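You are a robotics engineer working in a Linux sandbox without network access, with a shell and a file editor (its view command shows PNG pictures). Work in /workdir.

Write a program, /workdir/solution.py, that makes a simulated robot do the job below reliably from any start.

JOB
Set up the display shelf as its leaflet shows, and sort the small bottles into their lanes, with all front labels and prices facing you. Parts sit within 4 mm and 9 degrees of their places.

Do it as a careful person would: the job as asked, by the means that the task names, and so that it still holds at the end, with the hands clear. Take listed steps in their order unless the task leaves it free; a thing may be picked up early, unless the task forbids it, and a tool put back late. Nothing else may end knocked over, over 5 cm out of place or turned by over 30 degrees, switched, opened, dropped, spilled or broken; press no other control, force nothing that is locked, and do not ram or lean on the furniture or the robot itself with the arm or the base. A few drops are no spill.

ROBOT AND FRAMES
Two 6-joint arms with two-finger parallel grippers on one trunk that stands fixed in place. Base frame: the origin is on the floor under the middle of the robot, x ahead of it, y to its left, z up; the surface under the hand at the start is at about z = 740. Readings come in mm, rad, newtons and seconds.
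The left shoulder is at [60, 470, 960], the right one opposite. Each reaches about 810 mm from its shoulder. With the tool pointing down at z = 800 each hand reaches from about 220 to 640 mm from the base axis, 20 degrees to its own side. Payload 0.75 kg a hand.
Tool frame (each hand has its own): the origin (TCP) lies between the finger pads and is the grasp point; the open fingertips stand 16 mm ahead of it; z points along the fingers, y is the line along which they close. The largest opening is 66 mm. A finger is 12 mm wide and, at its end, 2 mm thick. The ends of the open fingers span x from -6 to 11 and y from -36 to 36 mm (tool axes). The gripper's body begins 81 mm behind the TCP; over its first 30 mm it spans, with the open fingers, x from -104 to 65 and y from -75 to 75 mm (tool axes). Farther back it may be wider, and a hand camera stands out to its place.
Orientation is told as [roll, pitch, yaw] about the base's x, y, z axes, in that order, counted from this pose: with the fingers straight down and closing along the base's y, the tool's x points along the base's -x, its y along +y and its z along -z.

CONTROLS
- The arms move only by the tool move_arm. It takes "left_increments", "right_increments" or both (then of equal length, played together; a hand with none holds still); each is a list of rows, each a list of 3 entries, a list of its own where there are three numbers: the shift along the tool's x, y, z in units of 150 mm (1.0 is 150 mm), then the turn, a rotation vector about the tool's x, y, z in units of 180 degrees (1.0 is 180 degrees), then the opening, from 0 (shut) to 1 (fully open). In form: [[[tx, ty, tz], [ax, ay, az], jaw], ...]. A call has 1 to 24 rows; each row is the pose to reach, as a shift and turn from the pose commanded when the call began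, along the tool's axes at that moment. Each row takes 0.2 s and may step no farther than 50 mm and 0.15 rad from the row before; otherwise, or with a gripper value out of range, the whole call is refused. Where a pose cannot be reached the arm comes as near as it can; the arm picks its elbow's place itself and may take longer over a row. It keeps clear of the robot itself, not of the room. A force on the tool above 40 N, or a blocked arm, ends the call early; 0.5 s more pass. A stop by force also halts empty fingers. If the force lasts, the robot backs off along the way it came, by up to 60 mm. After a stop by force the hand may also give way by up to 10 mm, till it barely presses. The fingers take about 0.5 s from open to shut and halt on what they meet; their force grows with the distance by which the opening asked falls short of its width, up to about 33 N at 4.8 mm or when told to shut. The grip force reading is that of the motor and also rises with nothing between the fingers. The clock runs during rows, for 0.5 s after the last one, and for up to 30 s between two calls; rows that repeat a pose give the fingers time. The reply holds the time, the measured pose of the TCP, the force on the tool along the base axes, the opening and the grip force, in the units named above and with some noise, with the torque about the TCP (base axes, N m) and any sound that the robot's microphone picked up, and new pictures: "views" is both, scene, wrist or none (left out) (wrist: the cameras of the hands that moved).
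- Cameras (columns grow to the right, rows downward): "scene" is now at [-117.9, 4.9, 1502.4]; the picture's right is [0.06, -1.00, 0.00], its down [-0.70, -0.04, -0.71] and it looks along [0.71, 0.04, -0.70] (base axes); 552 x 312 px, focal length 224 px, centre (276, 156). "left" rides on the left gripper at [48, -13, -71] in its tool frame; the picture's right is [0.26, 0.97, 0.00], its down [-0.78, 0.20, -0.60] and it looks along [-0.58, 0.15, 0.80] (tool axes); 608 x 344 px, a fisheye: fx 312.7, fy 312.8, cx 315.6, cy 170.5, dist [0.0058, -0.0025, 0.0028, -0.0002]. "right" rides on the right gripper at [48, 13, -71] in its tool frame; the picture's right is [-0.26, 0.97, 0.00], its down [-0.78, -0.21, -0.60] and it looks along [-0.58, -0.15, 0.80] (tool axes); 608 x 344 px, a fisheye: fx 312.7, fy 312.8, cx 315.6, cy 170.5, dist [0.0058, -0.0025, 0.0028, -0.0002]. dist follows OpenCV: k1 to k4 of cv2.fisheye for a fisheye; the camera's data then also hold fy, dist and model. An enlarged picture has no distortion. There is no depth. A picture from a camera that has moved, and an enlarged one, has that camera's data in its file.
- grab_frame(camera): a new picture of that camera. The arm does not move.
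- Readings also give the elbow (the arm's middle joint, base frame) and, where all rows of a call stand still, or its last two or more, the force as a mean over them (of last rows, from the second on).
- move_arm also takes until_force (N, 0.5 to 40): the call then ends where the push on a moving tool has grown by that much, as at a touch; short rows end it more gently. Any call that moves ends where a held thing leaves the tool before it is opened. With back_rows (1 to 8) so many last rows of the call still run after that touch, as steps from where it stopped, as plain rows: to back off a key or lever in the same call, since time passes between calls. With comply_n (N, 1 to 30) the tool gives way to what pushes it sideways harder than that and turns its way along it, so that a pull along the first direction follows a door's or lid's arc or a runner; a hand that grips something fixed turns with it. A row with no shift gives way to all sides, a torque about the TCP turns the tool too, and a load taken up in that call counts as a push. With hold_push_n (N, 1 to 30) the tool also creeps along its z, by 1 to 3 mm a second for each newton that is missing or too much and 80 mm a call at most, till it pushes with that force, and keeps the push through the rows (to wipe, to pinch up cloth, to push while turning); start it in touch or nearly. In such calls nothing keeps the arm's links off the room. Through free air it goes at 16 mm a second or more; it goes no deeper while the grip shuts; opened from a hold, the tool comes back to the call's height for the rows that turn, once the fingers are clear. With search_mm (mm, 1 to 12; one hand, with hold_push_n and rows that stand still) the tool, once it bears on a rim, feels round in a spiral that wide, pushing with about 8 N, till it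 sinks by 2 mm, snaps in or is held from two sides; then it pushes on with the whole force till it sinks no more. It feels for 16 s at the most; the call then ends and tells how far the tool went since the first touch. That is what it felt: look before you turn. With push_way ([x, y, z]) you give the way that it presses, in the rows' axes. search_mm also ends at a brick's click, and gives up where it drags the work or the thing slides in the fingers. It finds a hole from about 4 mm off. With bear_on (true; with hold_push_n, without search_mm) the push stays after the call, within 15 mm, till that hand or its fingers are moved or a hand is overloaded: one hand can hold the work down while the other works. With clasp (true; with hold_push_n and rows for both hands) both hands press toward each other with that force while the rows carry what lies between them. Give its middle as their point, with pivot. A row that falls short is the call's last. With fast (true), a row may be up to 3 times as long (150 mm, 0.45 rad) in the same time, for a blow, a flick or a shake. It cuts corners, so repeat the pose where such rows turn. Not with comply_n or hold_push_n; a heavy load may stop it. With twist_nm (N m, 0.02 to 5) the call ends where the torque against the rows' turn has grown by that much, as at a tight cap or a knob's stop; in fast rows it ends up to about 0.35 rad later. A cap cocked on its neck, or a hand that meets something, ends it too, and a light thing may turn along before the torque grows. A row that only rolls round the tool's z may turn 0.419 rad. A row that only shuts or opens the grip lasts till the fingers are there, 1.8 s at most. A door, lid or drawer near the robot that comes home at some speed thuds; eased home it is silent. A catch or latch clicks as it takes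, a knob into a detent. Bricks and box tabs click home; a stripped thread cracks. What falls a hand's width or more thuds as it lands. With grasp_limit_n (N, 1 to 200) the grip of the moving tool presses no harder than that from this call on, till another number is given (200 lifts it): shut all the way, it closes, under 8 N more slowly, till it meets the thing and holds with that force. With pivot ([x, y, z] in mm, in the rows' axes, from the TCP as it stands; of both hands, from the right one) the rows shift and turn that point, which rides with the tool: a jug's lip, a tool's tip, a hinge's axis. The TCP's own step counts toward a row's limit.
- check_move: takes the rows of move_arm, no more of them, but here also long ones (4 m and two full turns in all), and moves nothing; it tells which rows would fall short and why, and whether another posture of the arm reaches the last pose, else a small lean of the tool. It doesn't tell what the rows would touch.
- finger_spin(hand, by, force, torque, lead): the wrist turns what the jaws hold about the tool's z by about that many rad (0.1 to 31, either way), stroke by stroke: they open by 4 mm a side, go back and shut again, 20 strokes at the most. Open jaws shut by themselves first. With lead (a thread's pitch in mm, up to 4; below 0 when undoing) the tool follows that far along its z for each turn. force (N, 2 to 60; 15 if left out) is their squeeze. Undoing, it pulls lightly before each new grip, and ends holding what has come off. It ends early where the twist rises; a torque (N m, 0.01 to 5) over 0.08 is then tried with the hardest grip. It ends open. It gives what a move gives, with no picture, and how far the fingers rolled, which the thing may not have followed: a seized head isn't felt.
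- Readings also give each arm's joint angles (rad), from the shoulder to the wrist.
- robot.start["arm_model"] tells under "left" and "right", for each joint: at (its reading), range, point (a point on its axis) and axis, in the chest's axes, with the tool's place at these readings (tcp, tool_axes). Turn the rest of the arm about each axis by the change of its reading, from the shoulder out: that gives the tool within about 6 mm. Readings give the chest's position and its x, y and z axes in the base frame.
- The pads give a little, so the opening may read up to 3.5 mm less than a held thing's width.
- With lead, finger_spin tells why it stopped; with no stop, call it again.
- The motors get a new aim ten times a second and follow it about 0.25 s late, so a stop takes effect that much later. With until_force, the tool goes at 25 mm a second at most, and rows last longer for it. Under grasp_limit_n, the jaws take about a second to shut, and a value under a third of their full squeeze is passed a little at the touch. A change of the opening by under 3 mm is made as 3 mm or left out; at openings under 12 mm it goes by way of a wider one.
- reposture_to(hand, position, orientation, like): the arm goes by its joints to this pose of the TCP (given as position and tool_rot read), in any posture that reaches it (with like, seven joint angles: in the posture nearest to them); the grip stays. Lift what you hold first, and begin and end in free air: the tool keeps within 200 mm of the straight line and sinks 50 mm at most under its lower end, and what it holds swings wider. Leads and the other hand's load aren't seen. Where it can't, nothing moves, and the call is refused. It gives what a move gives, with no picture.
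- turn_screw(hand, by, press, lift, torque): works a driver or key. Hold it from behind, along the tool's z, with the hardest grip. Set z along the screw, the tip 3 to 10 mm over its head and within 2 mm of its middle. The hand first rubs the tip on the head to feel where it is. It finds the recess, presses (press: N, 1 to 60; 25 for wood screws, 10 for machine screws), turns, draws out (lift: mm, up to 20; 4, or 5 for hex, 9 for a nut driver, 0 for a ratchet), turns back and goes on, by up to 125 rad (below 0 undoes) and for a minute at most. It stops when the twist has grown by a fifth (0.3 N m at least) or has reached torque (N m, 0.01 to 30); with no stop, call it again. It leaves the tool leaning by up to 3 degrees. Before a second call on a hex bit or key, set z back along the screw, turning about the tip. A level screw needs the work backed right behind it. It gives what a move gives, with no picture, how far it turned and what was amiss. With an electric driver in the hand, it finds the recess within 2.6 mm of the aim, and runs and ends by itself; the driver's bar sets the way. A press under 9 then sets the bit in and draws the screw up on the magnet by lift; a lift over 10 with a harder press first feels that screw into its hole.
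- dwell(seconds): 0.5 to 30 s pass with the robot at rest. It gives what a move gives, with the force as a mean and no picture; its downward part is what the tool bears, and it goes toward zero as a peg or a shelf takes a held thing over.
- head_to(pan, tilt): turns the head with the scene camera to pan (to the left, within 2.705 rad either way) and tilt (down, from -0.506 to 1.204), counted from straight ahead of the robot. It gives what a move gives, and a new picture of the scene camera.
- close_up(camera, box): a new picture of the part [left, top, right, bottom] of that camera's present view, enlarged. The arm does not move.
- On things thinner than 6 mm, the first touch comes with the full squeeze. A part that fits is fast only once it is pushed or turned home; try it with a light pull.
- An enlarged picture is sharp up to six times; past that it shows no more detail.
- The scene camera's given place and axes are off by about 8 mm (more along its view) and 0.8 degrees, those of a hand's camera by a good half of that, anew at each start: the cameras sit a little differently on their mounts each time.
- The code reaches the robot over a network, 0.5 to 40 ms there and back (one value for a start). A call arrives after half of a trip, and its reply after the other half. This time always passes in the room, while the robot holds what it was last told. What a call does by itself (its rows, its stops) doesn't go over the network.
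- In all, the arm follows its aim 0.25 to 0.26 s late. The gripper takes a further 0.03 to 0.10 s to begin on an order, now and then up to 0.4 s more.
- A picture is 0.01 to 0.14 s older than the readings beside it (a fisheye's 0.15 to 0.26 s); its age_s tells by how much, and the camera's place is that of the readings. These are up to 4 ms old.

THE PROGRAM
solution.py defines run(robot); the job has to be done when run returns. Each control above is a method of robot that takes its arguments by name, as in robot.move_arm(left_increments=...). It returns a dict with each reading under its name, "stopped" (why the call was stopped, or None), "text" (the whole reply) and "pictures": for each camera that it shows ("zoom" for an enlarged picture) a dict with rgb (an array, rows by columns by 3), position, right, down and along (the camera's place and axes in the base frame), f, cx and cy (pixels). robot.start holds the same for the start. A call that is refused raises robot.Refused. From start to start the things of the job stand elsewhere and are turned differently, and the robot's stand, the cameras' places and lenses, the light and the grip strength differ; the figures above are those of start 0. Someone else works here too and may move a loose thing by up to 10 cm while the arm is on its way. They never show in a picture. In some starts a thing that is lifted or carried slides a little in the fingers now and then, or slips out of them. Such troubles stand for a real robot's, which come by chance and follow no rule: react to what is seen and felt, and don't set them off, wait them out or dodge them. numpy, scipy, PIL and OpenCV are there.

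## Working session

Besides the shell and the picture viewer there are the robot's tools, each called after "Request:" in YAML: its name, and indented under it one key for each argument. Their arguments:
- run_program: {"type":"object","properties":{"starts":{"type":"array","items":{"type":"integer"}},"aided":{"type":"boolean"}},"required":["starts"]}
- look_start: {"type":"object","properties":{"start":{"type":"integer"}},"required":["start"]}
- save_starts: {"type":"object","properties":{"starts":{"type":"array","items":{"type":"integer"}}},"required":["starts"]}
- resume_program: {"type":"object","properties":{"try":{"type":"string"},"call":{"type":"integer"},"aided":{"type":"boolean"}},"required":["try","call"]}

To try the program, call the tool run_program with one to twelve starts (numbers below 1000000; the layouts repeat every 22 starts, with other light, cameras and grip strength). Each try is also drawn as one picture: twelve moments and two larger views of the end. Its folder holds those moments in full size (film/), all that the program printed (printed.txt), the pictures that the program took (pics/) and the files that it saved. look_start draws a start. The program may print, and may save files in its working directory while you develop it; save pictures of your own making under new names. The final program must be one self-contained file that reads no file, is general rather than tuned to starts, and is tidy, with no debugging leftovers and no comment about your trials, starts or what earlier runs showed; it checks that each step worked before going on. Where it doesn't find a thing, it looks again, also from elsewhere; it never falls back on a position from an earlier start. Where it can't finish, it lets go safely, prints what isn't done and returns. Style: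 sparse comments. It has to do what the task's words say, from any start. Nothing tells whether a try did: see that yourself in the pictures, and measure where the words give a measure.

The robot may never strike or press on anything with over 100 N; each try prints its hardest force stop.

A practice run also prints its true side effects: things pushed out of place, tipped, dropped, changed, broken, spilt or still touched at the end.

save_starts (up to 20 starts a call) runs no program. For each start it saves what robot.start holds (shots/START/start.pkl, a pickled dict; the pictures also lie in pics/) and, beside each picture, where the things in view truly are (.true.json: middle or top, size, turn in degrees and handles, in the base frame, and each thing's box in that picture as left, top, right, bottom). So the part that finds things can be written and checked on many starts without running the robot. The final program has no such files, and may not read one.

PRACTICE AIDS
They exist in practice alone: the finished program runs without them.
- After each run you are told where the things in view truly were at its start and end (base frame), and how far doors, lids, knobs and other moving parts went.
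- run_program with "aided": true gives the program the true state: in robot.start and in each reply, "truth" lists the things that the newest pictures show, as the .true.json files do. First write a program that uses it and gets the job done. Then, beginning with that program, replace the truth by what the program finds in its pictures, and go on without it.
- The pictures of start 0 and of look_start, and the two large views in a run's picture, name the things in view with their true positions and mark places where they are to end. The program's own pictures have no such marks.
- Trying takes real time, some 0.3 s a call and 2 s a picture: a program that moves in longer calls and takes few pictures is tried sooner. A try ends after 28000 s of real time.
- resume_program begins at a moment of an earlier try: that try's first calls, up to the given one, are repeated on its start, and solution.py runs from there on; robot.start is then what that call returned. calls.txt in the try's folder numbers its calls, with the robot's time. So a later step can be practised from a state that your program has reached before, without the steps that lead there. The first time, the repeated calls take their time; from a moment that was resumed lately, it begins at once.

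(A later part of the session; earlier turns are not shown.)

```bash
cd /workdir && cat src/g_job.py | sed -n 1,420p
```

```text
# ---------------------------------------------------------------- handling

SLIDE, CREEP = spread(1, 0.1, 7, 0.1, 3, 0.2), spread(0.3, 0.1, 0.7, 0.12, 0.5, 0.15)


def grip_axes(part):
    """A frame between the pads, in a held part's axes: y is across the pads and z is the way that it would slide."""
    down = -part.parent.T[2, :3]
    return inv(part.local) @ pose(*PADS) @ about("y", np.arctan2(down[0], down[2]))


def barely_held(part):
    return apply(inv(part.local), PADS)[2] > (part.shape.high[2] - 1 if part.kind.flat else part.kind.cap[2] + 9)


def seat_under(part):
    approach, play = (SLOT_APPROACH, SLOT_PLAY) if part.kind.flat else (TABLE_APPROACH, BOTTLE_PLAY)
    return Seat(part.parent, part.local, approach, play)


def wander(part):
    """How a part may be off when it is left alone: a plate within its slot's plane, a bottle on its floor."""
    if part.kind.flat:
        return spread(0.3, 2, 2, 1.5, 0.7, 0.2)
    return spread(3, 3, 3, 1.5, 1.5, 3) if part.fallen else spread(2, 2, 0.3, 0.5, 0.5, 3)


def foot_of(part):
    half = part.shape.high[1] if part.kind.flat else 0
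    return np.array([(0, half, 0), (0, -half, 0)])


def foot_error(part, seat):
    """How far the ends of a part's foot are from their places, in the seat's axes."""
    return apply(inv(seat.T) @ part.T, foot_of(part)) - foot_of(part)


def hangs_over(part, seat):
    return np.abs(foot_error(part, seat)[:, :2]).max() < 8 and apart(part.T, seat.T)[1] < 12 * DEG


def holding_at(part, seat, offset):
    """The hand's pose that has a held part at an offset from its seat. A plate's free end keeps off the slot's end."""
    hold = inv(part.local)
    return seat.at(offset) @ pose(y=np.clip(hold[1, 3] / 130, -0.8, 0.8)) @ hold


def sits(part, seat, distance, degrees):
    middle = pose(z=part.shape.high[2] / 2)
    off, angle = apart(part.T @ middle, seat.T @ middle)
    return off < distance and angle < degrees * DEG


def pinched(kind, local):
    """A part's pose in the hand, once the fingers have centred it and squared it to their pads."""
    if kind.flat:
        pivot = PADS - local[:3, 0] * apply(inv(local), PADS)[0]
        turn = np.cross(local[:3, 0], (0, np.sign(local[1, 0]), 0))
    else:
        pivot, turn = apply(local, kind.cap), np.cross(local[:3, 2], local[:3, 2] * (1, 0, 1))
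    return pose(*pivot * (1, 0, 1), turn=turn) @ pose(*-pivot) @ local


def hover(part, hand):
    """The hand's pose lifted till its fingertips are clear above a part."""
    tips = apply(hand, finger_shape(0).edges[:, 0])[:, 2].min()
    return pose(z=np.clip(apply(part.T, part.shape.skin)[:, 2].max() + 14 - tips, 25, 70)) @ hand


class Handler:
    """Moves the hands, and picks up and puts down parts."""

    def __init__(self, site):
        self.site, self.arms, self.resting = site, site.arms, set()

    def clear_view(self):
        for arm in self.arms:
            here = arm.hand.T[:2, 3]
            arm.go(pose(*here - 80 * unit(here - arm.shoulder[:2, 3]), 1080) @ DOWN, free=False)
            arm.go(arm.rest, free=False)
            arm.anchor()
            self.resting.add(arm)

    def travel(self, arm, goal, margins=(18, 10, 4)):
        """Moves an empty hand to a pose, with the other arm out of the way."""
        if goal is not arm.rest:
            self.rest(*(other for other in self.arms if other is not arm))
            self.resting.discard(arm)
        relief = Relief(self.site.things())
        for margin in margins:
            path = find_path(arm, arm.hand.T, goal, arm.hand.shape.skin, relief, margin)
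            if path:
                for waypoint in legs(arm, path + [goal]):
                    arm.go(waypoint, 1.0 if margin > 15 else 0.5)
                return
        raise Trouble(f"the {arm.side} hand has no free way")

    def rest(self, *arms):
        for arm in arms:
            if arm not in self.resting:
                self.travel(arm, arm.rest)
                arm.anchor()
                self.resting.add(arm)

    def calibrate(self, arm):
        """Looks at the fingers and the shelf from several postures, which shows the arm's and its camera's errors."""
        site, side = self.site, np.sign(arm.shoulder[1, 3])
        views = [(-70, 110, 190, 0, -5), (-10, 170, 160, -70, 0), (-60, 40, 150, 25, 0), (-70, 120, 110, -40, 25),
                 (-40, 130, 130, -20, -15), (-90, 150, 170, -30, 10), (-50, 90, 210, 10, 0)]
        seen = 0
        for x, y, z, spin, tilt in views:
            goal = site.fixtures["shelf"].T @ pose(x, side * y, z) @ about("z", side * spin * DEG)
            goal = goal @ about("y", -tilt * DEG) @ DOWN
            for _ in range(8):
                if arm.solve(goal[None])[1][0] < 0.12:
                    away = unit(goal[:3, 3] - arm.shoulder[:3, 3])
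                    goal[:3, :3] = pose(turn=np.cross(away, (0, 0, 0.12)))[:3, :3] @ goal[:3, :3]
                    goal[:2, 3] -= 12 * away[:2]
            margin = 25 if seen else 45
            goals = raised(goal, range(0, 100, 10))
            free = Relief(site.things()).admits(arm, goals, arm.hand.shape.skin, margin)
            if not free.any():
                continue
            self.travel(arm, goals[free.argmax()], (margin, margin - 8))
            shot = site.hand_shot(arm)
            fingers = fit(shot, [arm.hand], lambda: [(arm.hand.shape, arm.hand.T)], 0.5) or 0
            seen += (site.fit(shot, site.landmarks(), 0.6) or 0) >= 0.6 and fingers >= 0.5
            if seen == 4:
                return
        if seen < 2:
            raise Trouble(f"the {arm.side} hand's camera does not find the shelf")

    def settle(self, arm, goal, points, tolerance, tries=5):
        """Corrects the hand till these points of it are where the goal has them; height counts less."""
        for _ in range(tries):
            off = norm((apply(goal, points) - apply(arm.hand.T, points)) * (1, 1, 0.45), axis=-1).max()
            if off < tolerance and apart(goal, arm.hand.T)[1] < 1.5 * DEG:
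                break
            arm.go(goal, 0.35)

    def misses(self, arm, part, *leeway):
        """Looks at a part with the head's and the hand's camera; tells whether it is missing where it should show."""
        shots = [self.site.scene_shot(part), self.site.hand_look(arm)]
        return self.site.spot(shots[::-1] if part.fallen else shots, part, *leeway) is False

    def advance(self, hop):
        if hop.part.fallen and hop.seat:
            self.drag(hop.arm, hop.part, hop.grasp, hop.seat.T @ inv(hop.part.T))
        elif hop.arm.held is None:
            self.pick(hop.arm, hop.part, hop.grasp, hop.hold)
        elif hangs_over(hop.part, hop.seat) or self.carry(hop.arm, hop.seat):
            self.put(hop.arm, hop.seat)

    def reach(self, arm, part, grasp, opening):
        """Puts the open fingers round a part, unless a closer look calls for a new plan."""
        planned, arm.opening = part.T @ grasp, opening
        arm.picks.append(planned)
        self.travel(arm, hover(part, planned))
        part.loosen(wander(part) if part.fallen else spread(0.5, 0.5, 0.1, 0.1, 0.1, 0.3))
        if self.misses(arm, part, wander(part) if part.fallen else spread(3, 3, 0.1, 0.1, 0.1, 4)):
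            self.site.parts.remove(part)
            raise Trouble(f"the {part.name} is not where it was")
        distance, angle = apart(part.T @ grasp, planned)
        if distance > (4 if part.fallen else 8) or angle > 10 * DEG:
            return False
        self.settle(arm, hover(part, part.T @ grasp), (0, 0, 10), 3.0)
        self.settle(arm, part.T @ grasp, (0, 0, 10), 1.5, 2 if part.fallen else 5)
        return True

    def drag(self, arm, part, grasp, move):
        if self.reach(arm, part, grasp, FULL_OPENING):
            try:
                arm.grip(30, 15)
                arm.go(move @ arm.hand.T, 0.2, free=False)
            finally:
                part.reset(arm.hand.T @ inv(grasp), wander(part))
                arm.grip(FULL_OPENING)
            arm.go(hover(part, arm.hand.T), 0.2, free=False)

    def pick(self, arm, part, grasp, hold):
        kind, fallen = part.kind, part.fallen
        if not self.reach(arm, part, grasp, approach_opening(kind, grasp)):
            return
        try:
            if not arm.squeeze(kind):
                raise Trouble(f"the fingers missed the {part.name}")
        except Trouble:
            self.back_off(arm, part)
            self.site.parts.remove(part)
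            raise
        arm.held, part.origin = part, seat_under(part)
        part.reset(pinched(kind, inv(arm.hand.T) @ part.T), np.zeros(6), arm.hand)
        part.loosen(spread(1, 0.6, 1, 0.7, 1.5, 0.4 if kind.flat else 1.5), inv(part.local))
        if fallen:
            self.swing_up(arm, hold)
        arm.go(pose(z=30) @ arm.hand.T, 0.25, free=False)
        self.look_at_held(arm)
        if barely_held(part):
            self.put(arm, part.origin)

    def swing_up(self, arm, hold):
        """Raises a fallen bottle in a grip so light that it turns upright between the pads."""
        part = arm.held
        poses, grasps = swing(part.T, inv(part.local), hold)
        part.origin = Seat(None, pose(z=self.site.floor_at(part.T) - part.T[2, 3]) @ upright(part.T),
                           TABLE_APPROACH, BOTTLE_PLAY)
        forces = [3, 5, 8]
        arm.squeeze(part.kind, forces.pop())
        for T, grasp in zip(poses[1:], grasps[1:]):
            arm.go(T @ grasp, 0.3, free=False)
            self.find_swung(arm)
            while forces and lean_of(part.T) > lean_of(T) + 14 * DEG:
                arm.squeeze(part.kind, forces.pop())
                self.find_swung(arm)
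        arm.squeeze(part.kind)

    def find_swung(self, arm):
        """Finds how far a held part has turned between the pads."""
        site, part = self.site, arm.held
        shots, axes = [site.scene_shot(part, border=40), site.hand_look(arm)], grip_axes(part)
        part.loosen(SLIDE if part.kind.flat else spread(1, 0.1, 2, 1, 7, 2), axes)
        before = site.belief.save()
        outcomes = [(0.8, before)]
        for angle in np.arange(-45, 46, 15) * DEG:
            part.local = part.local @ axes @ about("y", angle) @ inv(axes)
            share = sum(site.fit(shot, [part], 0.5) or 0 for shot in shots)
            outcomes.append((share - 0.15 * abs(angle), site.belief.save()))
            site.belief.restore(before)
        site.belief.restore(max(outcomes, key=lambda outcome: outcome[0])[1])

    def look_at_held(self, arm):
        part = arm.held
        part.loosen(CREEP * (1 if part.kind.flat else 2), grip_axes(part))
        if arm.width < arm.opening + 0.8 or self.misses(arm, part, SLIDE, grip_axes(part), 0.3):
            raise Trouble(f"the {part.name} is not seen in the fingers")

    def carry(self, arm, seat):
        """Brings a held part over a seat; tells whether it stayed as it was in the fingers."""
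        part, held = arm.held, arm.held.local
        for margin in (18, 12, 8):
            path = carry_path(arm, part.kind, arm.hand.T, inv(held), seat, Relief(self.site.things(part)), margin)
            for waypoint in legs(arm, path or []):
                arm.go(waypoint, 0.7 if margin > 10 else 0.4)
                self.look_at_held(arm)
                if apart(held, part.local)[0] > 6 or apart(held, part.local)[1] > 8 * DEG:
                    return False
            if path:
                return True
        raise Trouble(f"there is no free way for the {part.name}")

    def put(self, arm, seat):
        """Lines a held part up and lowers it. A plate that does not go in is tried a little to each side."""
        part = arm.held
        allowed = np.array((3.5, 7, 3.5) if part.kind.flat else (1.8, 1.8, 4.5) if seat.holder else (9, 9, 4.5))
        way_in = seat.approach[1:][-2 if hangs_over(part, seat) else 0:]
        nudges = [(0, 0), (0, 1.5), (0, -1.5), (-2, 0), (2, 0), (0, 3), (0, -3)] if part.kind.flat else 5 * [(0, 0)]
        for attempt, nudge in enumerate(nudges):
            shift = np.abs(seat.local[:3, :2]) @ nudge
            for offset in seat.approach[-2:] if attempt else way_in:
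                self.line_up(arm, seat, shift + offset, 2.0)
                self.look_at_held(arm)
                self.line_up(arm, seat, shift + offset, 1.0 if offset is seat.approach[-1] else 2.0)
            if (self.lower(arm, seat, shift) < allowed + 0.4 * min(attempt, 4)).all():
                return self.release(arm, seat)
            arm.go(pose(z=seat.approach[-2][2] - foot_error(part, seat)[:, 2].min()) @ arm.hand.T, 0.25, free=False)
            part.loosen(spread(0.7, 0.1, 2, 0.3, 2.5, 0.2), grip_axes(part))
            self.look_at_held(arm)
        raise Trouble(f"the {part.name} does not go into its place")

    def line_up(self, arm, seat, offset, tolerance):
        part = arm.held
        self.settle(arm, holding_at(part, seat, offset), apply(part.local, foot_of(part)), tolerance, 7)

    def lower(self, arm, seat, shift):
        """Lowers a held part in stages till it holds the hand back; gives how far it then is off its seat."""
        part, left, aim = arm.held, seat.approach[-1][2], 0
        for _ in range(7):
            aim = max(left - 12, aim - 4 if aim < 0 else -4)
            goal = holding_at(part, seat, shift + (0, 0, aim))
            arm.go(goal, 0.15, free=False)
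            lag = (arm.hand.T - goal)[2, 3]
            if aim > 10:
                self.look_at_held(arm)
            left = foot_error(part, seat)[:, 2].mean()
            if lag > 10.5 or (lag > 3 and left < (2 if part.kind.flat else 4.5)):
                break
        self.look_at_held(arm)
        error = foot_error(part, seat)
        return np.r_[np.abs(error[:, :2]).max(0), max(left, *error[:, 2])]

    def release(self, arm, seat):
        part, arm.held = arm.held, None
        base = np.eye(4) if seat.holder is None else seat.holder.T
        part.reset(inv(base) @ part.T, spread(1.5, 1.5, 1.5, 2, 2, 2), seat.holder)
        part.pin(seat.holder, seat.local, seat.play)
        if seat.holder is self.site.fixtures["shelf"]:
            self.site.shelved.add(part.kind)
        arm.go(arm.hand.T, free=False)
        self.back_off(arm, part)
        if self.misses(arm, part, wander(part)):
            self.site.parts.remove(part)
            raise Trouble(f"the {part.name} did not stay where it was put")

    def back_off(self, arm, part):
        above = part.shape.skin[part.shape.skin[:, 2] > apply(inv(part.T) @ arm.hand.T, PADS)[2]]
        width = 2 * np.abs(apply(inv(arm.hand.T) @ part.T, above)[:, 1]).max(initial=arm.width / 2)
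        arm.grip(np.clip(width + (8 if part.kind.flat else 14), approach_opening(part.kind), FULL_OPENING))
        arm.go(hover(part, arm.hand.T), 0.35)

    def let_go(self, arm):
        part, arm.held = arm.held, None
        part.reset(part.T, UPRIGHT)
        self.back_off(arm, part)


def legs(arm, path):
    return [waypoint for last, waypoint in zip([arm.hand.T] + path, path) if not np.allclose(last, waypoint, atol=1e-3)]


# ---------------------------------------------------------------- the job

def both_ways(kind, seats):
    return [seat.turned(angle) for seat in seats for angle in (0, np.pi)[:1 + kind.reversible]]


@dataclass(eq=False)
class Step:
    kind: Kind
    seat: Seat
    place: str
    part: Part = None

    def met_by(self, part, distance, degrees):
        return any(sits(part, seat, distance, degrees) for seat in both_ways(self.kind, [self.seat]))


class Job:
    def __init__(self, robot):
        self.site = Site(robot)
        self.arms, self.handler, self.steps, self.dropped = self.site.arms, Handler(self.site), [], set()

    def run(self):
        self.handler.clear_view()
        complete = self.site.search(self.site.overview())
        if "shelf" not in self.site.fixtures or self.site.order is None:
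            complete = self.look_around()
        if "shelf" not in self.site.fixtures or self.site.order is None:
            raise Trouble("the shelf or its leaflet is not to be found")
        for arm in self.arms:
            self.handler.calibrate(arm)
        if not complete:
            self.look_around()
        self.steps = self.leaflet_steps()
        for _ in range(2 * len(self.steps)):
            if self.pending():
                self.do(self.pending()[0])
                if not self.pending():
                    self.review()

    def pending(self):
        return [step for step in self.steps if not step.part]

    def leaflet_steps(self):
        """Within each of the leaflet's steps the place farthest from the stock comes first."""
        site, shelf = self.site, self.site.fixtures["shelf"]
        dividers = [Step(DIVIDER, site.slots(DIVIDER)[lane], f"right of lane {lane + 1}") for lane in range(3)]
        guard = [Step(GUARD, site.slots(GUARD)[0], "in its slot")]
        tickets, bottles = [], []
        for lane, k in enumerate(site.order):
            tickets.append(Step(TICKETS[k], site.slots(TICKETS[k])[lane], f"at lane {lane + 1}"))
            for x, row in zip(BOTTLE_XS, ("back", "middle", "front")):
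                seat = Seat(shelf, pose(x, LANES[lane], DECK) @ pose(*BOTTLES[k].origin), LANE_APPROACH, BOTTLE_PLAY)
                bottles.append(Step(BOTTLES[k], seat, f"in the {row} of lane {lane + 1}"))
        for group, name in ((dividers, "divider stand"), (tickets, "ticket stand")):
            group.sort(key=lambda step: -apart(step.seat.T, site.fixtures.get(name, shelf).T)[0])
        return dividers + guard + tickets + bottles

    def relays(self, part):
        """Free seats where a part can be set down for a new grip: slots for plates, bare table for bottles."""
        site = self.site
        if part.kind.flat:
            aim = self.pending()[0].seat
            return both_ways(part.kind, [seat for seat in site.slots(part.kind)
                                         if site.is_free(seat.T, part) and apart(seat.T, aim.T)[0] > 15])
        places = np.array([pose(*place) for place in site.bare]).reshape(-1, 4, 4)
        places = places[Relief(site.things(part)).clears(places, np.array([(0, 0, 61)]), 60)]
        chosen = {norm(places[:, :2, 3] - (290, y), axis=1).argmin() for y in (-160, 0, 160) if len(places)}
        places = [places[k] @ turn for k in chosen for turn in turns_on(0, range(0, 360, 30))]
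        places += [part.origin.T] if isinstance(part.parent, Hand) else []
        return [Seat(None, place, TABLE_APPROACH, BOTTLE_PLAY) for place in places]

    def plan(self, part, goals=None, without=None):
        """The next hop toward the goals or, without goals, onto any relay seat."""
        relays, relief, eye = self.relays(part), Relief(self.site.things(part, without)), self.site.camera.T[:3, 3]
        if part.fallen:
            return cheapest([plan_raising(self.arms, part, relief, eye), plan_dragging(self.arms, part, relief)])
        if goals is None:
            goals, relays = relays, []
        return plan_hop(self.arms, part, goals, relays, relief, eye) if goals else None

    def choose(self, parts, goals):
        """The cheapest hop for one of these parts; if all are hemmed in, one that takes a neighbour away."""
        hop = cheapest(self.plan(part, goals) for part in parts)
        if hop or self.carrier():
            return hop
        pairs = [(part, other) for part in parts for other in self.loose() if 0 < apart(part.T, other.T)[0] < 180]
        pairs = [(part, other) for part, other in pairs if self.plan(part, goals, other)] or pairs
        return cheapest(self.plan(other) for _, other in pairs)

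    def loose(self):
        return [part for part in self.site.parts if all(part is not step.part for step in self.steps)]

    def carrier(self):
        return next((arm for arm in self.arms if arm.held), None)

    def do(self, step):
        """Works on a step through its troubles; after every second one the part is gripped anew."""
        for arm in self.arms:
```

```bash
cd /workdir && cat src/g_job.py | sed -n 420,530p
```

```text
        for arm in self.arms:
            arm.picks.clear()
        for attempt in range(8):
            try:
                if attempt:
                    self.recover()
                if attempt % 2 == 0:
                    self.set_aside()
                return self.bring(step)
            except Trouble as trouble:
                print(f"Trouble: {trouble}.")
        raise Trouble(f"the {step.kind.name} does not get {step.place}")

    def bring(self, step):
        """Plans and makes one move after another till a part sits in the step's place."""
        for moves in range(16):
            arm, allowed = self.carrier(), 3.5 if step.kind.flat else min(2.1 + 0.1 * moves, 3.2)
            parts = [arm.held] if arm else [part for part in self.loose() if part.kind is step.kind]
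            step.part = next((part for part in parts if not arm and step.met_by(part, allowed, 6)), None)
            if step.part:
                return
            parts = [part for part in parts if part.fallen or step.met_by(part, 30, 360)] or parts
            goals = both_ways(step.kind, [step.seat])
            if arm and arm.held.kind is not step.kind:
                goals = [seat for seat in self.relays(arm.held) if apart(seat.T, arm.held.origin.T)[0] > 60]
            hop = self.choose(parts, goals)
            if not hop:
                break
            self.handler.advance(hop)
        raise Trouble(f"no {step.kind.name} can be brought {step.place}")

    def set_aside(self):
        """Puts what a hand holds on a relay seat."""
        for _ in range(4):
            hop = self.carrier() and self.plan(self.carrier().held)
            if hop:
                self.handler.advance(hop)

    def recover(self):
        """Feels whether a held part is still there; with empty hands, checks everything."""
        arm = self.carrier()
        if arm:
            part = arm.held
            if arm.squeeze(part.kind):
                return self.handler.find_swung(arm)
            self.dropped.add(part.kind)
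            try:
                self.handler.let_go(arm)
                self.handler.rest(arm)
            finally:
                self.site.parts.remove(part)
        self.review()
        for kind in filter(self.site.lacks, self.dropped):
            raise Trouble(f"the {kind.name} slipped out and is not to be found")

    def review(self):
        """Checks every part with the arms out of the way, and searches for those that are gone."""
        site = self.site
        self.handler.rest(*self.arms)
        waiting = list(site.parts)
        while waiting:
            group = [part for part in waiting if apart(part.T, waiting[0].T)[0] < 220]
            shot = site.scene_shot(*group)
            for part in group:
                waiting.remove(part)
                if part.fallen or site.spot([shot], part, wander(part)) is False:
                    site.parts.remove(part)
        for step in self.steps:
            if step.part not in site.parts or not step.met_by(step.part, 5 if step.kind.flat else 3.3, 7.5):
                step.part = None
        if any(map(site.lacks, STOCK)):
            self.look_around()

    def look_around(self):
        """Searches with the head's camera, and then with the hands' cameras from above."""
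        site = self.site
        self.handler.rest(*self.arms)
        if site.search(site.overview(), bool(self.steps)):
            return True
        for arm, (x, y, spin) in itertools.product(self.arms, ((480, 420, 0), (440, 200, -40), (280, 300, 0))):
            side = np.sign(arm.shoulder[1, 3])
            self.handler.travel(arm, pose(x, side * y, 1040) @ about("z", side * spin * DEG) @ about("y", 0.1) @ DOWN)
            if site.search(site.hand_look(arm), bool(self.steps)):
                return True
        return False

    def leave(self):
        """Sets down what a hand still holds, as low as it can, and clears the hands."""
        for arm in self.arms:
            if arm.held:
                part = arm.held
                lower = raised(arm.hand.T, range(0, -300, -3))
                points = np.vstack([arm.hand.shape.skin, apply(part.local, part.shape.skin)])
                free = Relief(self.site.things(part)).admits(arm, lower, points, 0)
                arm.go(lower[max(free.argmin() - 1, 0)], 0.3, free=False)
                self.handler.let_go(arm)
        self.handler.rest(*self.arms)


def run(robot):
    job = Job(robot)
    for stage in (job.run, job.set_aside, job.leave):
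        try:
            stage()
        except (Trouble, robot.Refused, np.linalg.LinAlgError) as trouble:
            print(f"Stopped: {trouble}.")
    undone = [f"the {step.kind.name} {step.place}" for step in job.pending()] if job.steps else ["the whole job"]
    print(f"Not done: {', '.join(undone)}." if undone else "The display is set up.")
```

```bash
cd /workdir && cat src/a_geom.py src/b_models.py src/b_products.py
```

```text
"""Sets up the display shelf: dividers, front guard, price tickets, then the bottles lane by lane.

Solid models of all things are fitted to the edges in enlarged pictures. The fits feed one joint
estimate of the things, the cameras and the arms' errors, on which every move is planned and checked.
Units are mm and rad; poses are 4 x 4 matrices.
"""
import functools
import itertools
import time
from dataclasses import dataclass

import cv2
import numpy as np
from scipy.ndimage import distance_transform_edt
from scipy.optimize import linear_sum_assignment
from scipy.spatial.transform import Rotation

DEG = np.pi / 180
TABLE_Z = 740.0
inv = np.linalg.inv
norm = np.linalg.norm


class Trouble(Exception):
    """A step did not work."""


# ---------------------------------------------------------------- poses

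def pose(x=0.0, y=0.0, z=0.0, turn=(0.0, 0.0, 0.0)):
    T = np.eye(4)
    T[:3, :3] = cv2.Rodrigues(np.array(turn, float))[0]
    T[:3, 3] = x, y, z
    return T


def about(axis, angle):
    return pose(turn=np.eye(3)["xyz".index(axis)] * angle)


def twist(d):
    return pose(*d[:3], turn=d[3:])


def turn_of(T):
    return Rotation.from_matrix(T[..., :3, :3]).as_rotvec()


def yaw_of(T):
    return np.arctan2(T[..., 1, 0] - T[..., 0, 1], T[..., 0, 0] + T[..., 1, 1])


def apply(T, points):
    return np.asarray(points) @ T[:3, :3].T + T[:3, 3]


def unit(v):
    return v / np.maximum(norm(v, axis=-1, keepdims=True), 1e-9)


def adjoint(T):
    A = np.zeros((6, 6))
    A[:3, :3] = A[3:, 3:] = T[:3, :3]
    A[:3, 3:] = np.cross(T[:3, 3], T[:3, :3], axis=0)
    return A


def between(A, B, shares):
    poses, shares = np.tile(A, (len(shares), 1, 1)), np.c_[shares]
    poses[:, :3, :3] = A[:3, :3] @ Rotation.from_rotvec(shares * turn_of(inv(A) @ B)).as_matrix()
    poses[:, :3, 3] += shares * (B - A)[..., :3, 3]
    return poses


def lean_of(T):
    return np.arccos(np.clip(T[2, 2], -1, 1))


def upright(T):
    return pose(*T[:3, 3], turn=unit(np.cross(T[:3, 2], (0, 0, 1))) * lean_of(T)) @ pose(*-T[:3, 3]) @ T


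def apart(A, B):
    """The distance and the angle between poses."""
    cosine = ((A[..., :3, :3] * B[..., :3, :3]).sum((-1, -2)) - 1) / 2
    return norm(A[..., :3, 3] - B[..., :3, 3], axis=-1), np.arccos(np.clip(cosine, -1, 1))


# ---------------------------------------------------------------- joint estimate

class Belief:
    """An error-state Kalman filter over a tree of frames."""

    def __init__(self):
        self.cov = np.zeros((0, 0))
        self.frames = []

    def add(self, frame, sigma):
        first = len(self.cov)
        self.cov = np.pad(self.cov, (0, len(sigma)))
        self.cov[first:, first:] = np.diag(np.square(sigma))
        self.frames.append(frame)
        return slice(first, len(self.cov))

    def save(self):
        return self.cov.copy(), [(frame, frame.local, frame.parent) for frame in self.frames]

    def restore(self, saved):
        self.cov, self.frames = saved[0].copy(), [frame for frame, _, _ in saved[1]]
        for frame, local, parent in saved[1]:
            frame.local, frame.parent = local, parent

    def shift(self, step):
        for frame in self.frames:
            frame.nudge(step[frame.span])

    def basis(self, rows):
        """The state's directions, of unit prior variance, that these rows can tell apart."""
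        cross = self.cov @ rows.T
        values, vectors = np.linalg.eigh(rows @ cross)
        keep = values > 1e-6
        return cross @ vectors[:, keep] / np.sqrt(values[keep])

    def observe(self, rows, misses, sigma):
        cross = self.cov @ rows.T
        gain = cross @ inv(rows @ cross + np.diag(np.square(sigma)))
        self.cov -= gain @ cross.T
        self.cov = (self.cov + self.cov.T) / 2
        self.shift(gain @ misses)


def spread(x, y, z, roll, pitch, yaw):
    """Standard deviations of a pose, from mm and degrees."""
    return np.array([x, y, z, roll * DEG, pitch * DEG, yaw * DEG])


class Frame:
    """An uncertain pose, relative to a parent frame or to the room."""

    def __init__(self, belief, local, sigma, parent=None, shape=None, name=""):
        self.belief, self.local, self.parent, self.shape, self.name = belief, local, parent, shape, name
        self.span = belief.add(self, sigma)

    @property
    def T(self):
        return self.local if self.parent is None else self.parent.T @ self.local

    def jacobian(self):
        J = np.zeros((6, len(self.belief.cov))) if self.parent is None else self.parent.jacobian()
        J[:, self.span] += adjoint(self.T)
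        return J

    def nudge(self, step):
        self.local = self.local @ twist(step)

    def loosen(self, sigma, centre=np.eye(4)):
        A = adjoint(centre)
        self.belief.cov[self.span, self.span] += A @ np.diag(np.square(sigma)) @ A.T

    def reset(self, local, sigma, parent=None):
        self.local, self.parent = local, parent
        self.belief.cov[self.span] = self.belief.cov[:, self.span] = 0
        self.loosen(sigma)

    def spin(self, angle):
        A, cov = adjoint(about("z", -angle)), self.belief.cov
        self.local = self.local @ about("z", angle)
        cov[self.span] = A @ cov[self.span]
        cov[:, self.span] = cov[:, self.span] @ A.T

    def rows_against(self, other):
        """How this frame's pose, relative to another and in its own axes, follows from the state."""
        return adjoint(inv(self.T)) @ (self.jacobian() - (0 if other is None else other.jacobian()))

    def pin(self, other, local, sigma):
        """Takes in that this frame stands at a pose relative to another, as a slot or a floor makes it."""
        miss = inv(self.T) @ (local if other is None else other.T @ local)
        self.belief.observe(self.rows_against(other), np.r_[miss[:3, 3], turn_of(miss)], sigma)


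# ---------------------------------------------------------------- solids

class Shape:
    """Convex solids and their edges, lofted through stacks of polygons: (rings, colour) pairs.

    A loft without a colour is a rough one: it only hides what lies behind it. Labels have crisp edges and
    lettering has none; both are (from, to: degrees round from the front, low, high, colour). Slack is how
    far the real edges may be off, and shading how far the log brightness of its faces may.
    """

    def __init__(self, *lofts, labels=(), lettering=(), slack=0.15, shading=0.0):
        self.lofts, self.solids, self.patches = lofts, [], [*labels, *lettering]
        self.slack, self.shading = slack, shading
        edges, painted, boxes = [], [], []
        for rings, colour in lofts:
            rings = np.array(rings, float)
            ahead, mid = np.roll(rings, -1, 1), rings.mean(1)
            lid = unit(np.cross(rings - mid[:, None], ahead - mid[:, None]).sum(1))
            sense = np.sign(lid[0] @ (mid[-1] - mid[0]))
            lid *= sense
            side = sense * unit(np.cross(ahead[1:] - rings[:-1], rings[1:] - ahead[:-1]))
            for k, normals in enumerate(side):
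                corners = rings[k:k + 2].reshape(-1, 3)
                normals = np.vstack([normals, -lid[k], lid[k + 1]])
                self.solids.append((normals, (corners @ normals.T).max(0), colour))
                boxes.append(list(itertools.product(*zip(corners.min(0), corners.max(0)))))
            ends = np.ones_like(side[:1])
            faces = np.vstack([-lid[0] * ends, side, lid[-1] * ends])
            edges.append(np.vstack([np.stack([rings, ahead, faces[:-1], faces[1:]], 2),
                                    np.stack([rings[:-1], rings[1:], side, np.roll(side, 1, 1)], 2)]).reshape(-1, 4, 3))
            painted += [colour is not None] * len(edges[-1])
        edges = np.vstack(edges)
        self.boxes = np.array(boxes)
        self.low, self.high = self.boxes.min((0, 1)), self.boxes.max((0, 1))
        self.corners = np.array(list(itertools.product(*zip(self.low, self.high))))
        most = max(len(offsets) for _, offsets, _ in self.solids)
        self.planes = np.stack([np.resize(np.c_[solid[:2]], (most, 4)) for solid in self.solids], 1)
        self.edges = np.vstack([edges[painted]] + [self.border(*label[:4]) for label in labels])
        self.creases = (self.edges[:, 2] * self.edges[:, 3]).sum(1) < 0.6
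        self.creases[sum(painted):] = True

    def skin(self):
        """Points all over the surface."""
        points = []
        for rings, colour in self.lofts:
            rings, gap = np.array(rings, float), 14 if colour is None else 8
            rings = np.vstack([0 * rings[:1] + rings[0].mean(0), rings, 0 * rings[:1] + rings[-1].mean(0)])
            for lower, upper in zip(rings, rings[1:]):
                band = np.linspace(lower, upper, int(norm(upper - lower, axis=1).max() / gap) + 2).transpose(1, 0, 2)
                points += [np.linspace(a, b, int(norm(b - a, axis=1).max() / gap) + 1, endpoint=False).reshape(-1, 3)
                           for a, b in zip(band, np.roll(band, -1, 0))]
        return np.unique(np.vstack(points).round(), axis=0)

    def border(self, first, last, low, high):
        bearings = np.linspace(first, last, (last - first) // 15 + 2) * DEG
        out = np.c_[-np.cos(bearings), -np.sin(bearings), 0 * bearings]
        out, hubs = np.vstack([out, out[::-1]]), np.repeat([(0, 0, low), (0, 0, high)], len(out), 0)
        probes = hubs + np.arange(0.1, 40, 0.2)[:, None, None] * out
        points = hubs + out * 0.2 * (self.distance(probes.reshape(-1, 3)) < 0).reshape(-1, len(out), 1).sum(0)
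        return np.stack([points, np.roll(points, -1, 0), out, out], 1)

    def printed(self, points, ground):
        """The colours at points of the surface."""
        colours, bearing = np.tile(np.float32(ground), (len(points), 1)), np.arctan2(-points[:, 1], -points[:, 0]) / DEG
        for first, last, low, high, ink in self.patches:
            colours[((bearing - first) % 360 < last - first) & (points[:, 2] > low) & (points[:, 2] < high)] = ink
        return colours

    def distance(self, points):
        """How far the points are from the surface, at the least."""
        planes = self.planes.astype(np.float32)
        return (planes[..., :3] @ points.T.astype(np.float32) - planes[..., 3:]).max(0).min(0)


def rect(x0, x1, y0, y1, z):
    return [(x0, y0, z), (x1, y0, z), (x1, y1, z), (x0, y1, z)]


def block(x0, x1, y0, y1, z0, z1, colour=None, bevel=None):
    """A box; bevel gives the top's insets on its four sides and the height of the slope."""
    if bevel is None:
        return [rect(x0, x1, y0, y1, z0), rect(x0, x1, y0, y1, z1)], colour
    a, b, c, d, height = bevel
    return [rect(x0, x1, y0, y1, z0), rect(x0, x1, y0, y1, z1 - height),
            rect(x0 + a, x1 - b, y0 + c, y1 - d, z1)], colour


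def moved(lofts, x, y, z=0.0):
    return [(np.array(rings) + (x, y, z), colour) for rings, colour in lofts]


def paired(axis, *lofts):
    mirror = np.where(np.arange(3) == "xyz".index(axis), -1, 1)
    return list(lofts) + [(np.array(rings) * mirror, colour) for rings, colour in lofts]



# ---------------------------------------------------------------- models of the things
# A thing's own axes: origin under its middle, front toward -x, y to the left, z up.
# The shelf's origin lies on the table under the middle of the guard's slot.

WOOD, CARD, SLATE, WHITE = (150, 116, 86), (146, 112, 80), (84, 92, 106), (228, 224, 222)
GREY, GLASS, RED, BLACK, INK = (150, 150, 152), (196, 200, 206), (196, 44, 42), (4, 4, 4), (70, 70, 76)
TEAL, AMBER, MINT, SOOT = (20, 120, 130), (225, 150, 20), (180, 220, 200), (62, 70, 64)
CREAM, STEEL, PURPLE, GREEN, BROWN = (240, 212, 175), (80, 92, 94), (135, 80, 190), (105, 130, 55), (85, 62, 48)

LANE, DECK, STAND_FLOOR, TRAY_FLOOR, SLOT_DEPTH = 78.0, 16.6, 8.1, 4.0, 12.0
LANES = LANE * np.array([1.5, 0.5, -0.5, -1.5])
TICKET_X, DIVIDER_X, BOTTLE_XS = -25.0, 86.8, (134.7, 86.8, 38.9)
PADS = np.array([3.6, 0, 7])  # the middle of the finger pads, in the tool's axes
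DOWN = about("y", np.pi)


def pocket(x, y, width, length, floor, colour):
    """A slot along y with a lead-in; width and length are halves of its inside."""
    top, wall, bevel = floor + SLOT_DEPTH - 0.1, 3.15, 1.25
    return moved(paired("x", block(width, width + wall, -length - wall, length + wall, floor, top, colour,
                                   (bevel, 0, 0, 0, 3)))
                 + paired("y", block(-width, width, length, length + wall, floor, top, colour, (0, 0, bevel, 0, 3))),
                 x, y)


def shelf_shape():
    lofts = [block(-34.6, 173.3, -167.4, 167.4, 1.1, DECK, SLATE),
             block(168.1, 171.6, -154.1, 154.1, DECK, 51.1, SLATE)]
    lofts += paired("y", block(9.2, 171.6, 154.1, 157.8, DECK, 51.1, SLATE),
                    block(-2.5, 2.5, 162.0, 166.2, DECK, 42.5, WHITE, (0, 0, 1.85, 0, 3)),
                    *paired("x", block(2.5, 9.1, 154.0, 166.2, DECK, 42.5, WHITE, (1.85, 0, 0, 0, 3))))
    lofts += paired("x", block(2.5, 5.65, -154.0, 154.0, DECK, 24.5, WHITE, (1.4, 0, 0, 0, 2.5)))
    for y in LANES:
        lofts += pocket(TICKET_X, y, 2.45, 32.55, DECK, WHITE)
        right, left = (-154.1 if y < -LANE else y - 36.55), (154.1 if y > LANE else y + 36.55)
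        bevel = (0, 0, 1.4 * (y > -LANE), 1.4 * (y < LANE), 2.5)
        lofts += [block(x0, x1, right, left, DECK, 28.5, WHITE, bevel) for x0, x1 in ((6.1, 15.1), (158.8, 168.1))]
    return Shape(*lofts)


def stand_shape(depth, width, kinds, slots):
    lofts = [block(-depth, depth, -width, width, 0, STAND_FLOOR, GREY)]
    for x, y in slots:
        lofts += pocket(x, y, 3.0, kinds[0].shape.high[1] + 1, STAND_FLOOR, GREY)
    return Shape(*lofts, slack=0.3)


def tray_shape(depth=81.0, width=134.0, height=24.0):
    return Shape(block(-depth, depth, -width, width, 0, TRAY_FLOOR, CARD),
                 *paired("x", block(depth - 3, depth, -width, width, 0, height, CARD)),
                 *paired("y", block(-depth, depth, width - 3, width, 0, height, CARD)), slack=1.0)


def leaflet_shape():
    """The page with its plan of the lanes and its top row of drawings."""
    drawing = [[(x, y, z) for y, z in ((196, 208), (174, 240), (104, 224), (122, 194))] for x in (-0.2, 0)]
    lofts = [block(0, 2, -210, 210, 0, 297, WHITE), block(-0.2, 0, -155, -46, 12, 80, INK), (drawing, INK)]
    for y in (-100, -200.5, -301):
        lofts += moved([(drawing, GREY)], 0, y)
    return Shape(*((apply(LEAFLET_PAGE, rings), colour) for rings, colour in lofts), slack=1.5)


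def slab(length, height, low_radius, top_radius, colour):
    outline = []
    for k, radius in enumerate((low_radius, low_radius, top_radius, top_radius)):
        y, z = (length / 2 - radius) * (1, -1, -1, 1)[k], (radius, height - radius)[k > 1]
        for angle in -np.pi / 2 * (k + np.linspace(0, 1, 2 + int(radius ** 0.6))):
            outline.append((y + radius * np.cos(angle), z + radius * np.sin(angle)))
    return [[(x, y, z) for y, z in outline] for x in (-2, 2)], colour


def turned(colour, *sections):
    """A loft through sections: (z, radius) or (z, half depth, half width, y of the middle, squareness)."""
    angles = np.arange(20) * np.pi / 10
    rings = []
    for z, depth, *rest in sections:
        width, middle, power = rest or (depth, 0, 2)
        x, y = np.cos(angles), np.sin(angles)
        size = (np.abs(x) ** power + np.abs(y) ** power) ** (-1 / power)
        rings.append(np.c_[depth * x * size, middle + width * y * size, np.full(len(x), z)])
    return rings, colour


@functools.lru_cache(maxsize=64)
def finger_shape(opening):
    y = opening / 2
    tip, waist = rect(-1.4, 8.7, y - 0.1, y + 0.9, 15.8), rect(-16.0, 17.05, y + 3.9, y + 20.05, -26.05)
    root = [waist, rect(-27, 32, y + 6, y + 26, -44), rect(-29, 34, y + 7, y + 30, -54),
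            rect(-22, 28, y + 7, y + 30, -76)]
    return Shape(*paired("y", ([tip, waist], BLACK), (root, None)))


PALM = Shape(block(-24, 26, -78, 78, -102, -74), block(-36, 36, -36, 36, -225, -102), block(36, 66, -28, 28, -100, -66),
             ([rect(-116, -58, -24, 24, -102), rect(-116, -30, -24, 24, -124), rect(-80, -30, -24, 24, -148)], None))
LINK = Shape(block(-45, 45, -40, 40, -35, 335))
PLATFORM = Shape(block(-60, 180, -760, 760, 0, 92, INK), *paired("y", block(-10, 130, 400, 540, 92, 200)), slack=2.0)
SHELF, TRAY = shelf_shape(), tray_shape()
LEAFLET_PAGE = pose(z=6) @ about("y", 28.5 * DEG)
PLAN_LANES, PLAN_ROWS = (-62.5, -88, -113.5, -139), (36, 51.5, 67)
LEAFLET = leaflet_shape()


@dataclass(eq=False)
class Kind:
    """A sort of part: how it looks, the hand's poses for taking it, and the holds that these end in."""
    name: str
    shape: Shape
    grasps: np.ndarray
    holds: np.ndarray
    costs: np.ndarray
    thickness: float
    mass: float
    reversible: bool = False
    cap: np.ndarray = None
    origin: tuple = (0, 0)

    @property
    def flat(self):
        return self.cap is None

    @property
    def round(self):
        return abs(self.shape.high[0] - self.shape.high[1]) < 1


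def plate(name, outline, mass, offsets, depths, most_lean=12, reversible=False):
    """Plates are pinched from the top edge. A hand that leans out of their plane first tips them in their slot."""
    shape, grasps, holds, costs = Shape(outline, slack=0.25, shading=0.6), [], [], []
    leans = [(lean, pose(z=6) @ about("y", np.clip(lean, -9, 9) * DEG) @ pose(z=-6), lean - np.clip(lean, -9, 9))
             for lean in range(-most_lean, most_lean + 1, 3)]
    for offset, depth, tilt, spin in itertools.product(offsets, depths, range(-70, 71, 10), (-90, 90)):
        spot = pose(0, offset, shape.high[2] - depth)
        tool = about("x", tilt * DEG) @ about("z", spin * DEG) @ DOWN @ pose(*-PADS)
        for lean, tipped, rest in leans:
            grasps.append(tipped @ spot @ about("y", rest * DEG) @ tool)
            holds.append(spot @ tool)
            costs.append(norm([offset / 70, tilt / 55, lean / 8]) ** 2 + abs(lean) / 8 + (max(depths) - depth) / 6)
    return Kind(name, shape, np.array(grasps), np.array(holds), np.array(costs), 4.0, mass, reversible)


def cap_grasps(cap, turns):
    return pose(*cap) @ [about("z", spin * DEG) @ about("y", -tilt * DEG) for spin, tilt in turns] @ DOWN @ pose(*-PADS)


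def bottle(name, origin, cap, thickness, lofts, labels, lettering, spins=range(0, 360, 15)):
    """Bottles are held by the cap, with the tool spun round it and tilted. The origin is told from the middle."""
    turns = np.array(list(itertools.product(spins, (-35, -20, 0, 15, 28, 38, 46, 54, 62, 70))))
    grasps = cap_grasps(cap, turns)
    shape = Shape(*lofts, labels=labels, lettering=lettering, slack=0.4, shading=0.3)
    return Kind(name, shape, grasps, grasps, (turns[:, 1] / 50) ** 2, thickness, 0.22, False, np.array(cap), origin)


DIVIDER = plate("divider", slab(160, 55, 2, 14.5, RED), 0.04, (-50, -25, 0, 25, 50), (12, 24), reversible=True)
GUARD = plate("front guard", slab(322, 40, 0.5, 0.5, GLASS), 0.06, range(-140, 141, 28), (10, 15), 24, reversible=True)
TICKETS = [plate(name + " ticket", slab(64, 46, 0.5, 0.5, colour), 0.015, (-18, 0, 18), (11, 18))
           for name, colour in (("toilet cleaner", (35, 115, 120)), ("bathroom cleaner", (205, 140, 40)),
                                ("bleach", (150, 205, 155)), ("floor cleaner", (225, 212, 188)))]
STANDS = {"divider stand": (44.8, 95.3, [DIVIDER] * 3, [(-34, 0), (0, 0), (34, 0)]),
          "ticket stand": (44.6, 94.9, TICKETS, list(itertools.product((-24, 24), (-48, 48)))),
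          "guard stand": (25.0, 174.4, [GUARD], [(0, 0)])}

BOTTLES = [
    bottle(
        "toilet cleaner", (-1.0, -0.5), (0, 8.8, 140), 24,
        [turned(TEAL, (0, 16.1, 25.4, 0, 3.5), (5, 18.3, 28, 0, 3.5), (50, 18.7, 29.2, 0, 3.5),
                (93, 18.9, 28.8, 0, 3.5), (116, 15.6, 19.6, 11.1, 2.6), (130, 12.3, 14.3, 14.1, 2.3),
                (134.6, 9, 9, 9.6, 2)),
         turned(CREAM, (134.6, 12.2, 12.2, 8.8, 2), (145, 12, 12, 8.8, 2), (153, 8.3, 8.9, 7.6, 2),
                (168, 4, 4.6, -8, 2))],
        [(-41, 52, 22.5, 89, (215, 190, 145)), (131, 229, 10.5, 87, (215, 190, 145))], [],
        spins=[a + b for a in (90, 270) for b in range(-45, 46, 15)]),
    bottle(
        "bathroom cleaner", (-1.2, -0.3), (0, 0, 158), 28,
        [turned(AMBER, (0, 15.6, 27.6, 0, 3.7), (5, 18.5, 29.3, 0, 3.7), (31.7, 16.5, 27.2, 0, 3.7),
                (112.8, 17, 26.8, 0, 3.7), (122.9, 18.5, 28.5, 0, 3.7), (136, 18.1, 28, 0, 3.7),
                (143, 17.3, 20, 0, 2.6), (147.7, 13)),
         turned(STEEL, (147.7, 14.7), (170, 13))],
        [(-56, 56, 25, 85, SOOT), (-56, 56, 85, 115, (185, 210, 180)), (127, 233, 26, 109, SOOT)],
        [(-45, 45, 64, 79, (120, 125, 120)), (139, 221, 33, 50, (190, 185, 180))]),
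    bottle(
        "bleach", (-0.2, 0), (0, 0, 174), 25.5,
        [turned(MINT, (0, 20.2), (5, 23.1), (79.5, 23.1), (97.1, 17.8), (109.4, 17.7), (120.8, 23.5), (142.6, 23.2),
                (152, 19.2), (163.6, 11.2)),
         turned(PURPLE, (163.6, 12.8), (186, 12.8))],
        [(0, 360, 21.5, 73, BROWN)],
        [(-38, 38, 52.5, 60, (165, 150, 135)), (-24, 24, 27, 31.5, (100, 110, 85)), (61, 116, 39, 65, (215, 210, 200)),
         (68, 109, 45.5, 61, (135, 130, 125)), (133, 176, 28, 67, (112, 94, 80)), (182, 218, 28, 67, (112, 94, 80)),
         (241, 286, 29, 66, (112, 94, 80))]),
    bottle(
        "floor cleaner", (-0.5, 0.3), (0, 3.8, 161), 23.5,
        [turned(WHITE, (0, 14.2, 25.9, 0, 4.7), (7, 20.2, 31.5, 0, 4.7), (126, 20.3, 32.5, 0, 4.7),
                (141, 18.2, 26.8, 1.8, 4.7), (148, 14.6, 14.7, 3.5, 2), (152.2, 9.7, 9.7, 3.8, 2)),
         turned(GREEN, (152.2, 12, 12, 3.8, 2), (171, 12, 12, 3.8, 2))],
        [(-52, 23, 82.5, 108, (105, 125, 65))],
        [(29, 52, 47, 108, (125, 122, 115)), (128, 151, 47, 108, (125, 122, 115))])]
STOCK = [DIVIDER] * 3 + [GUARD] + TICKETS + BOTTLES * 3
```

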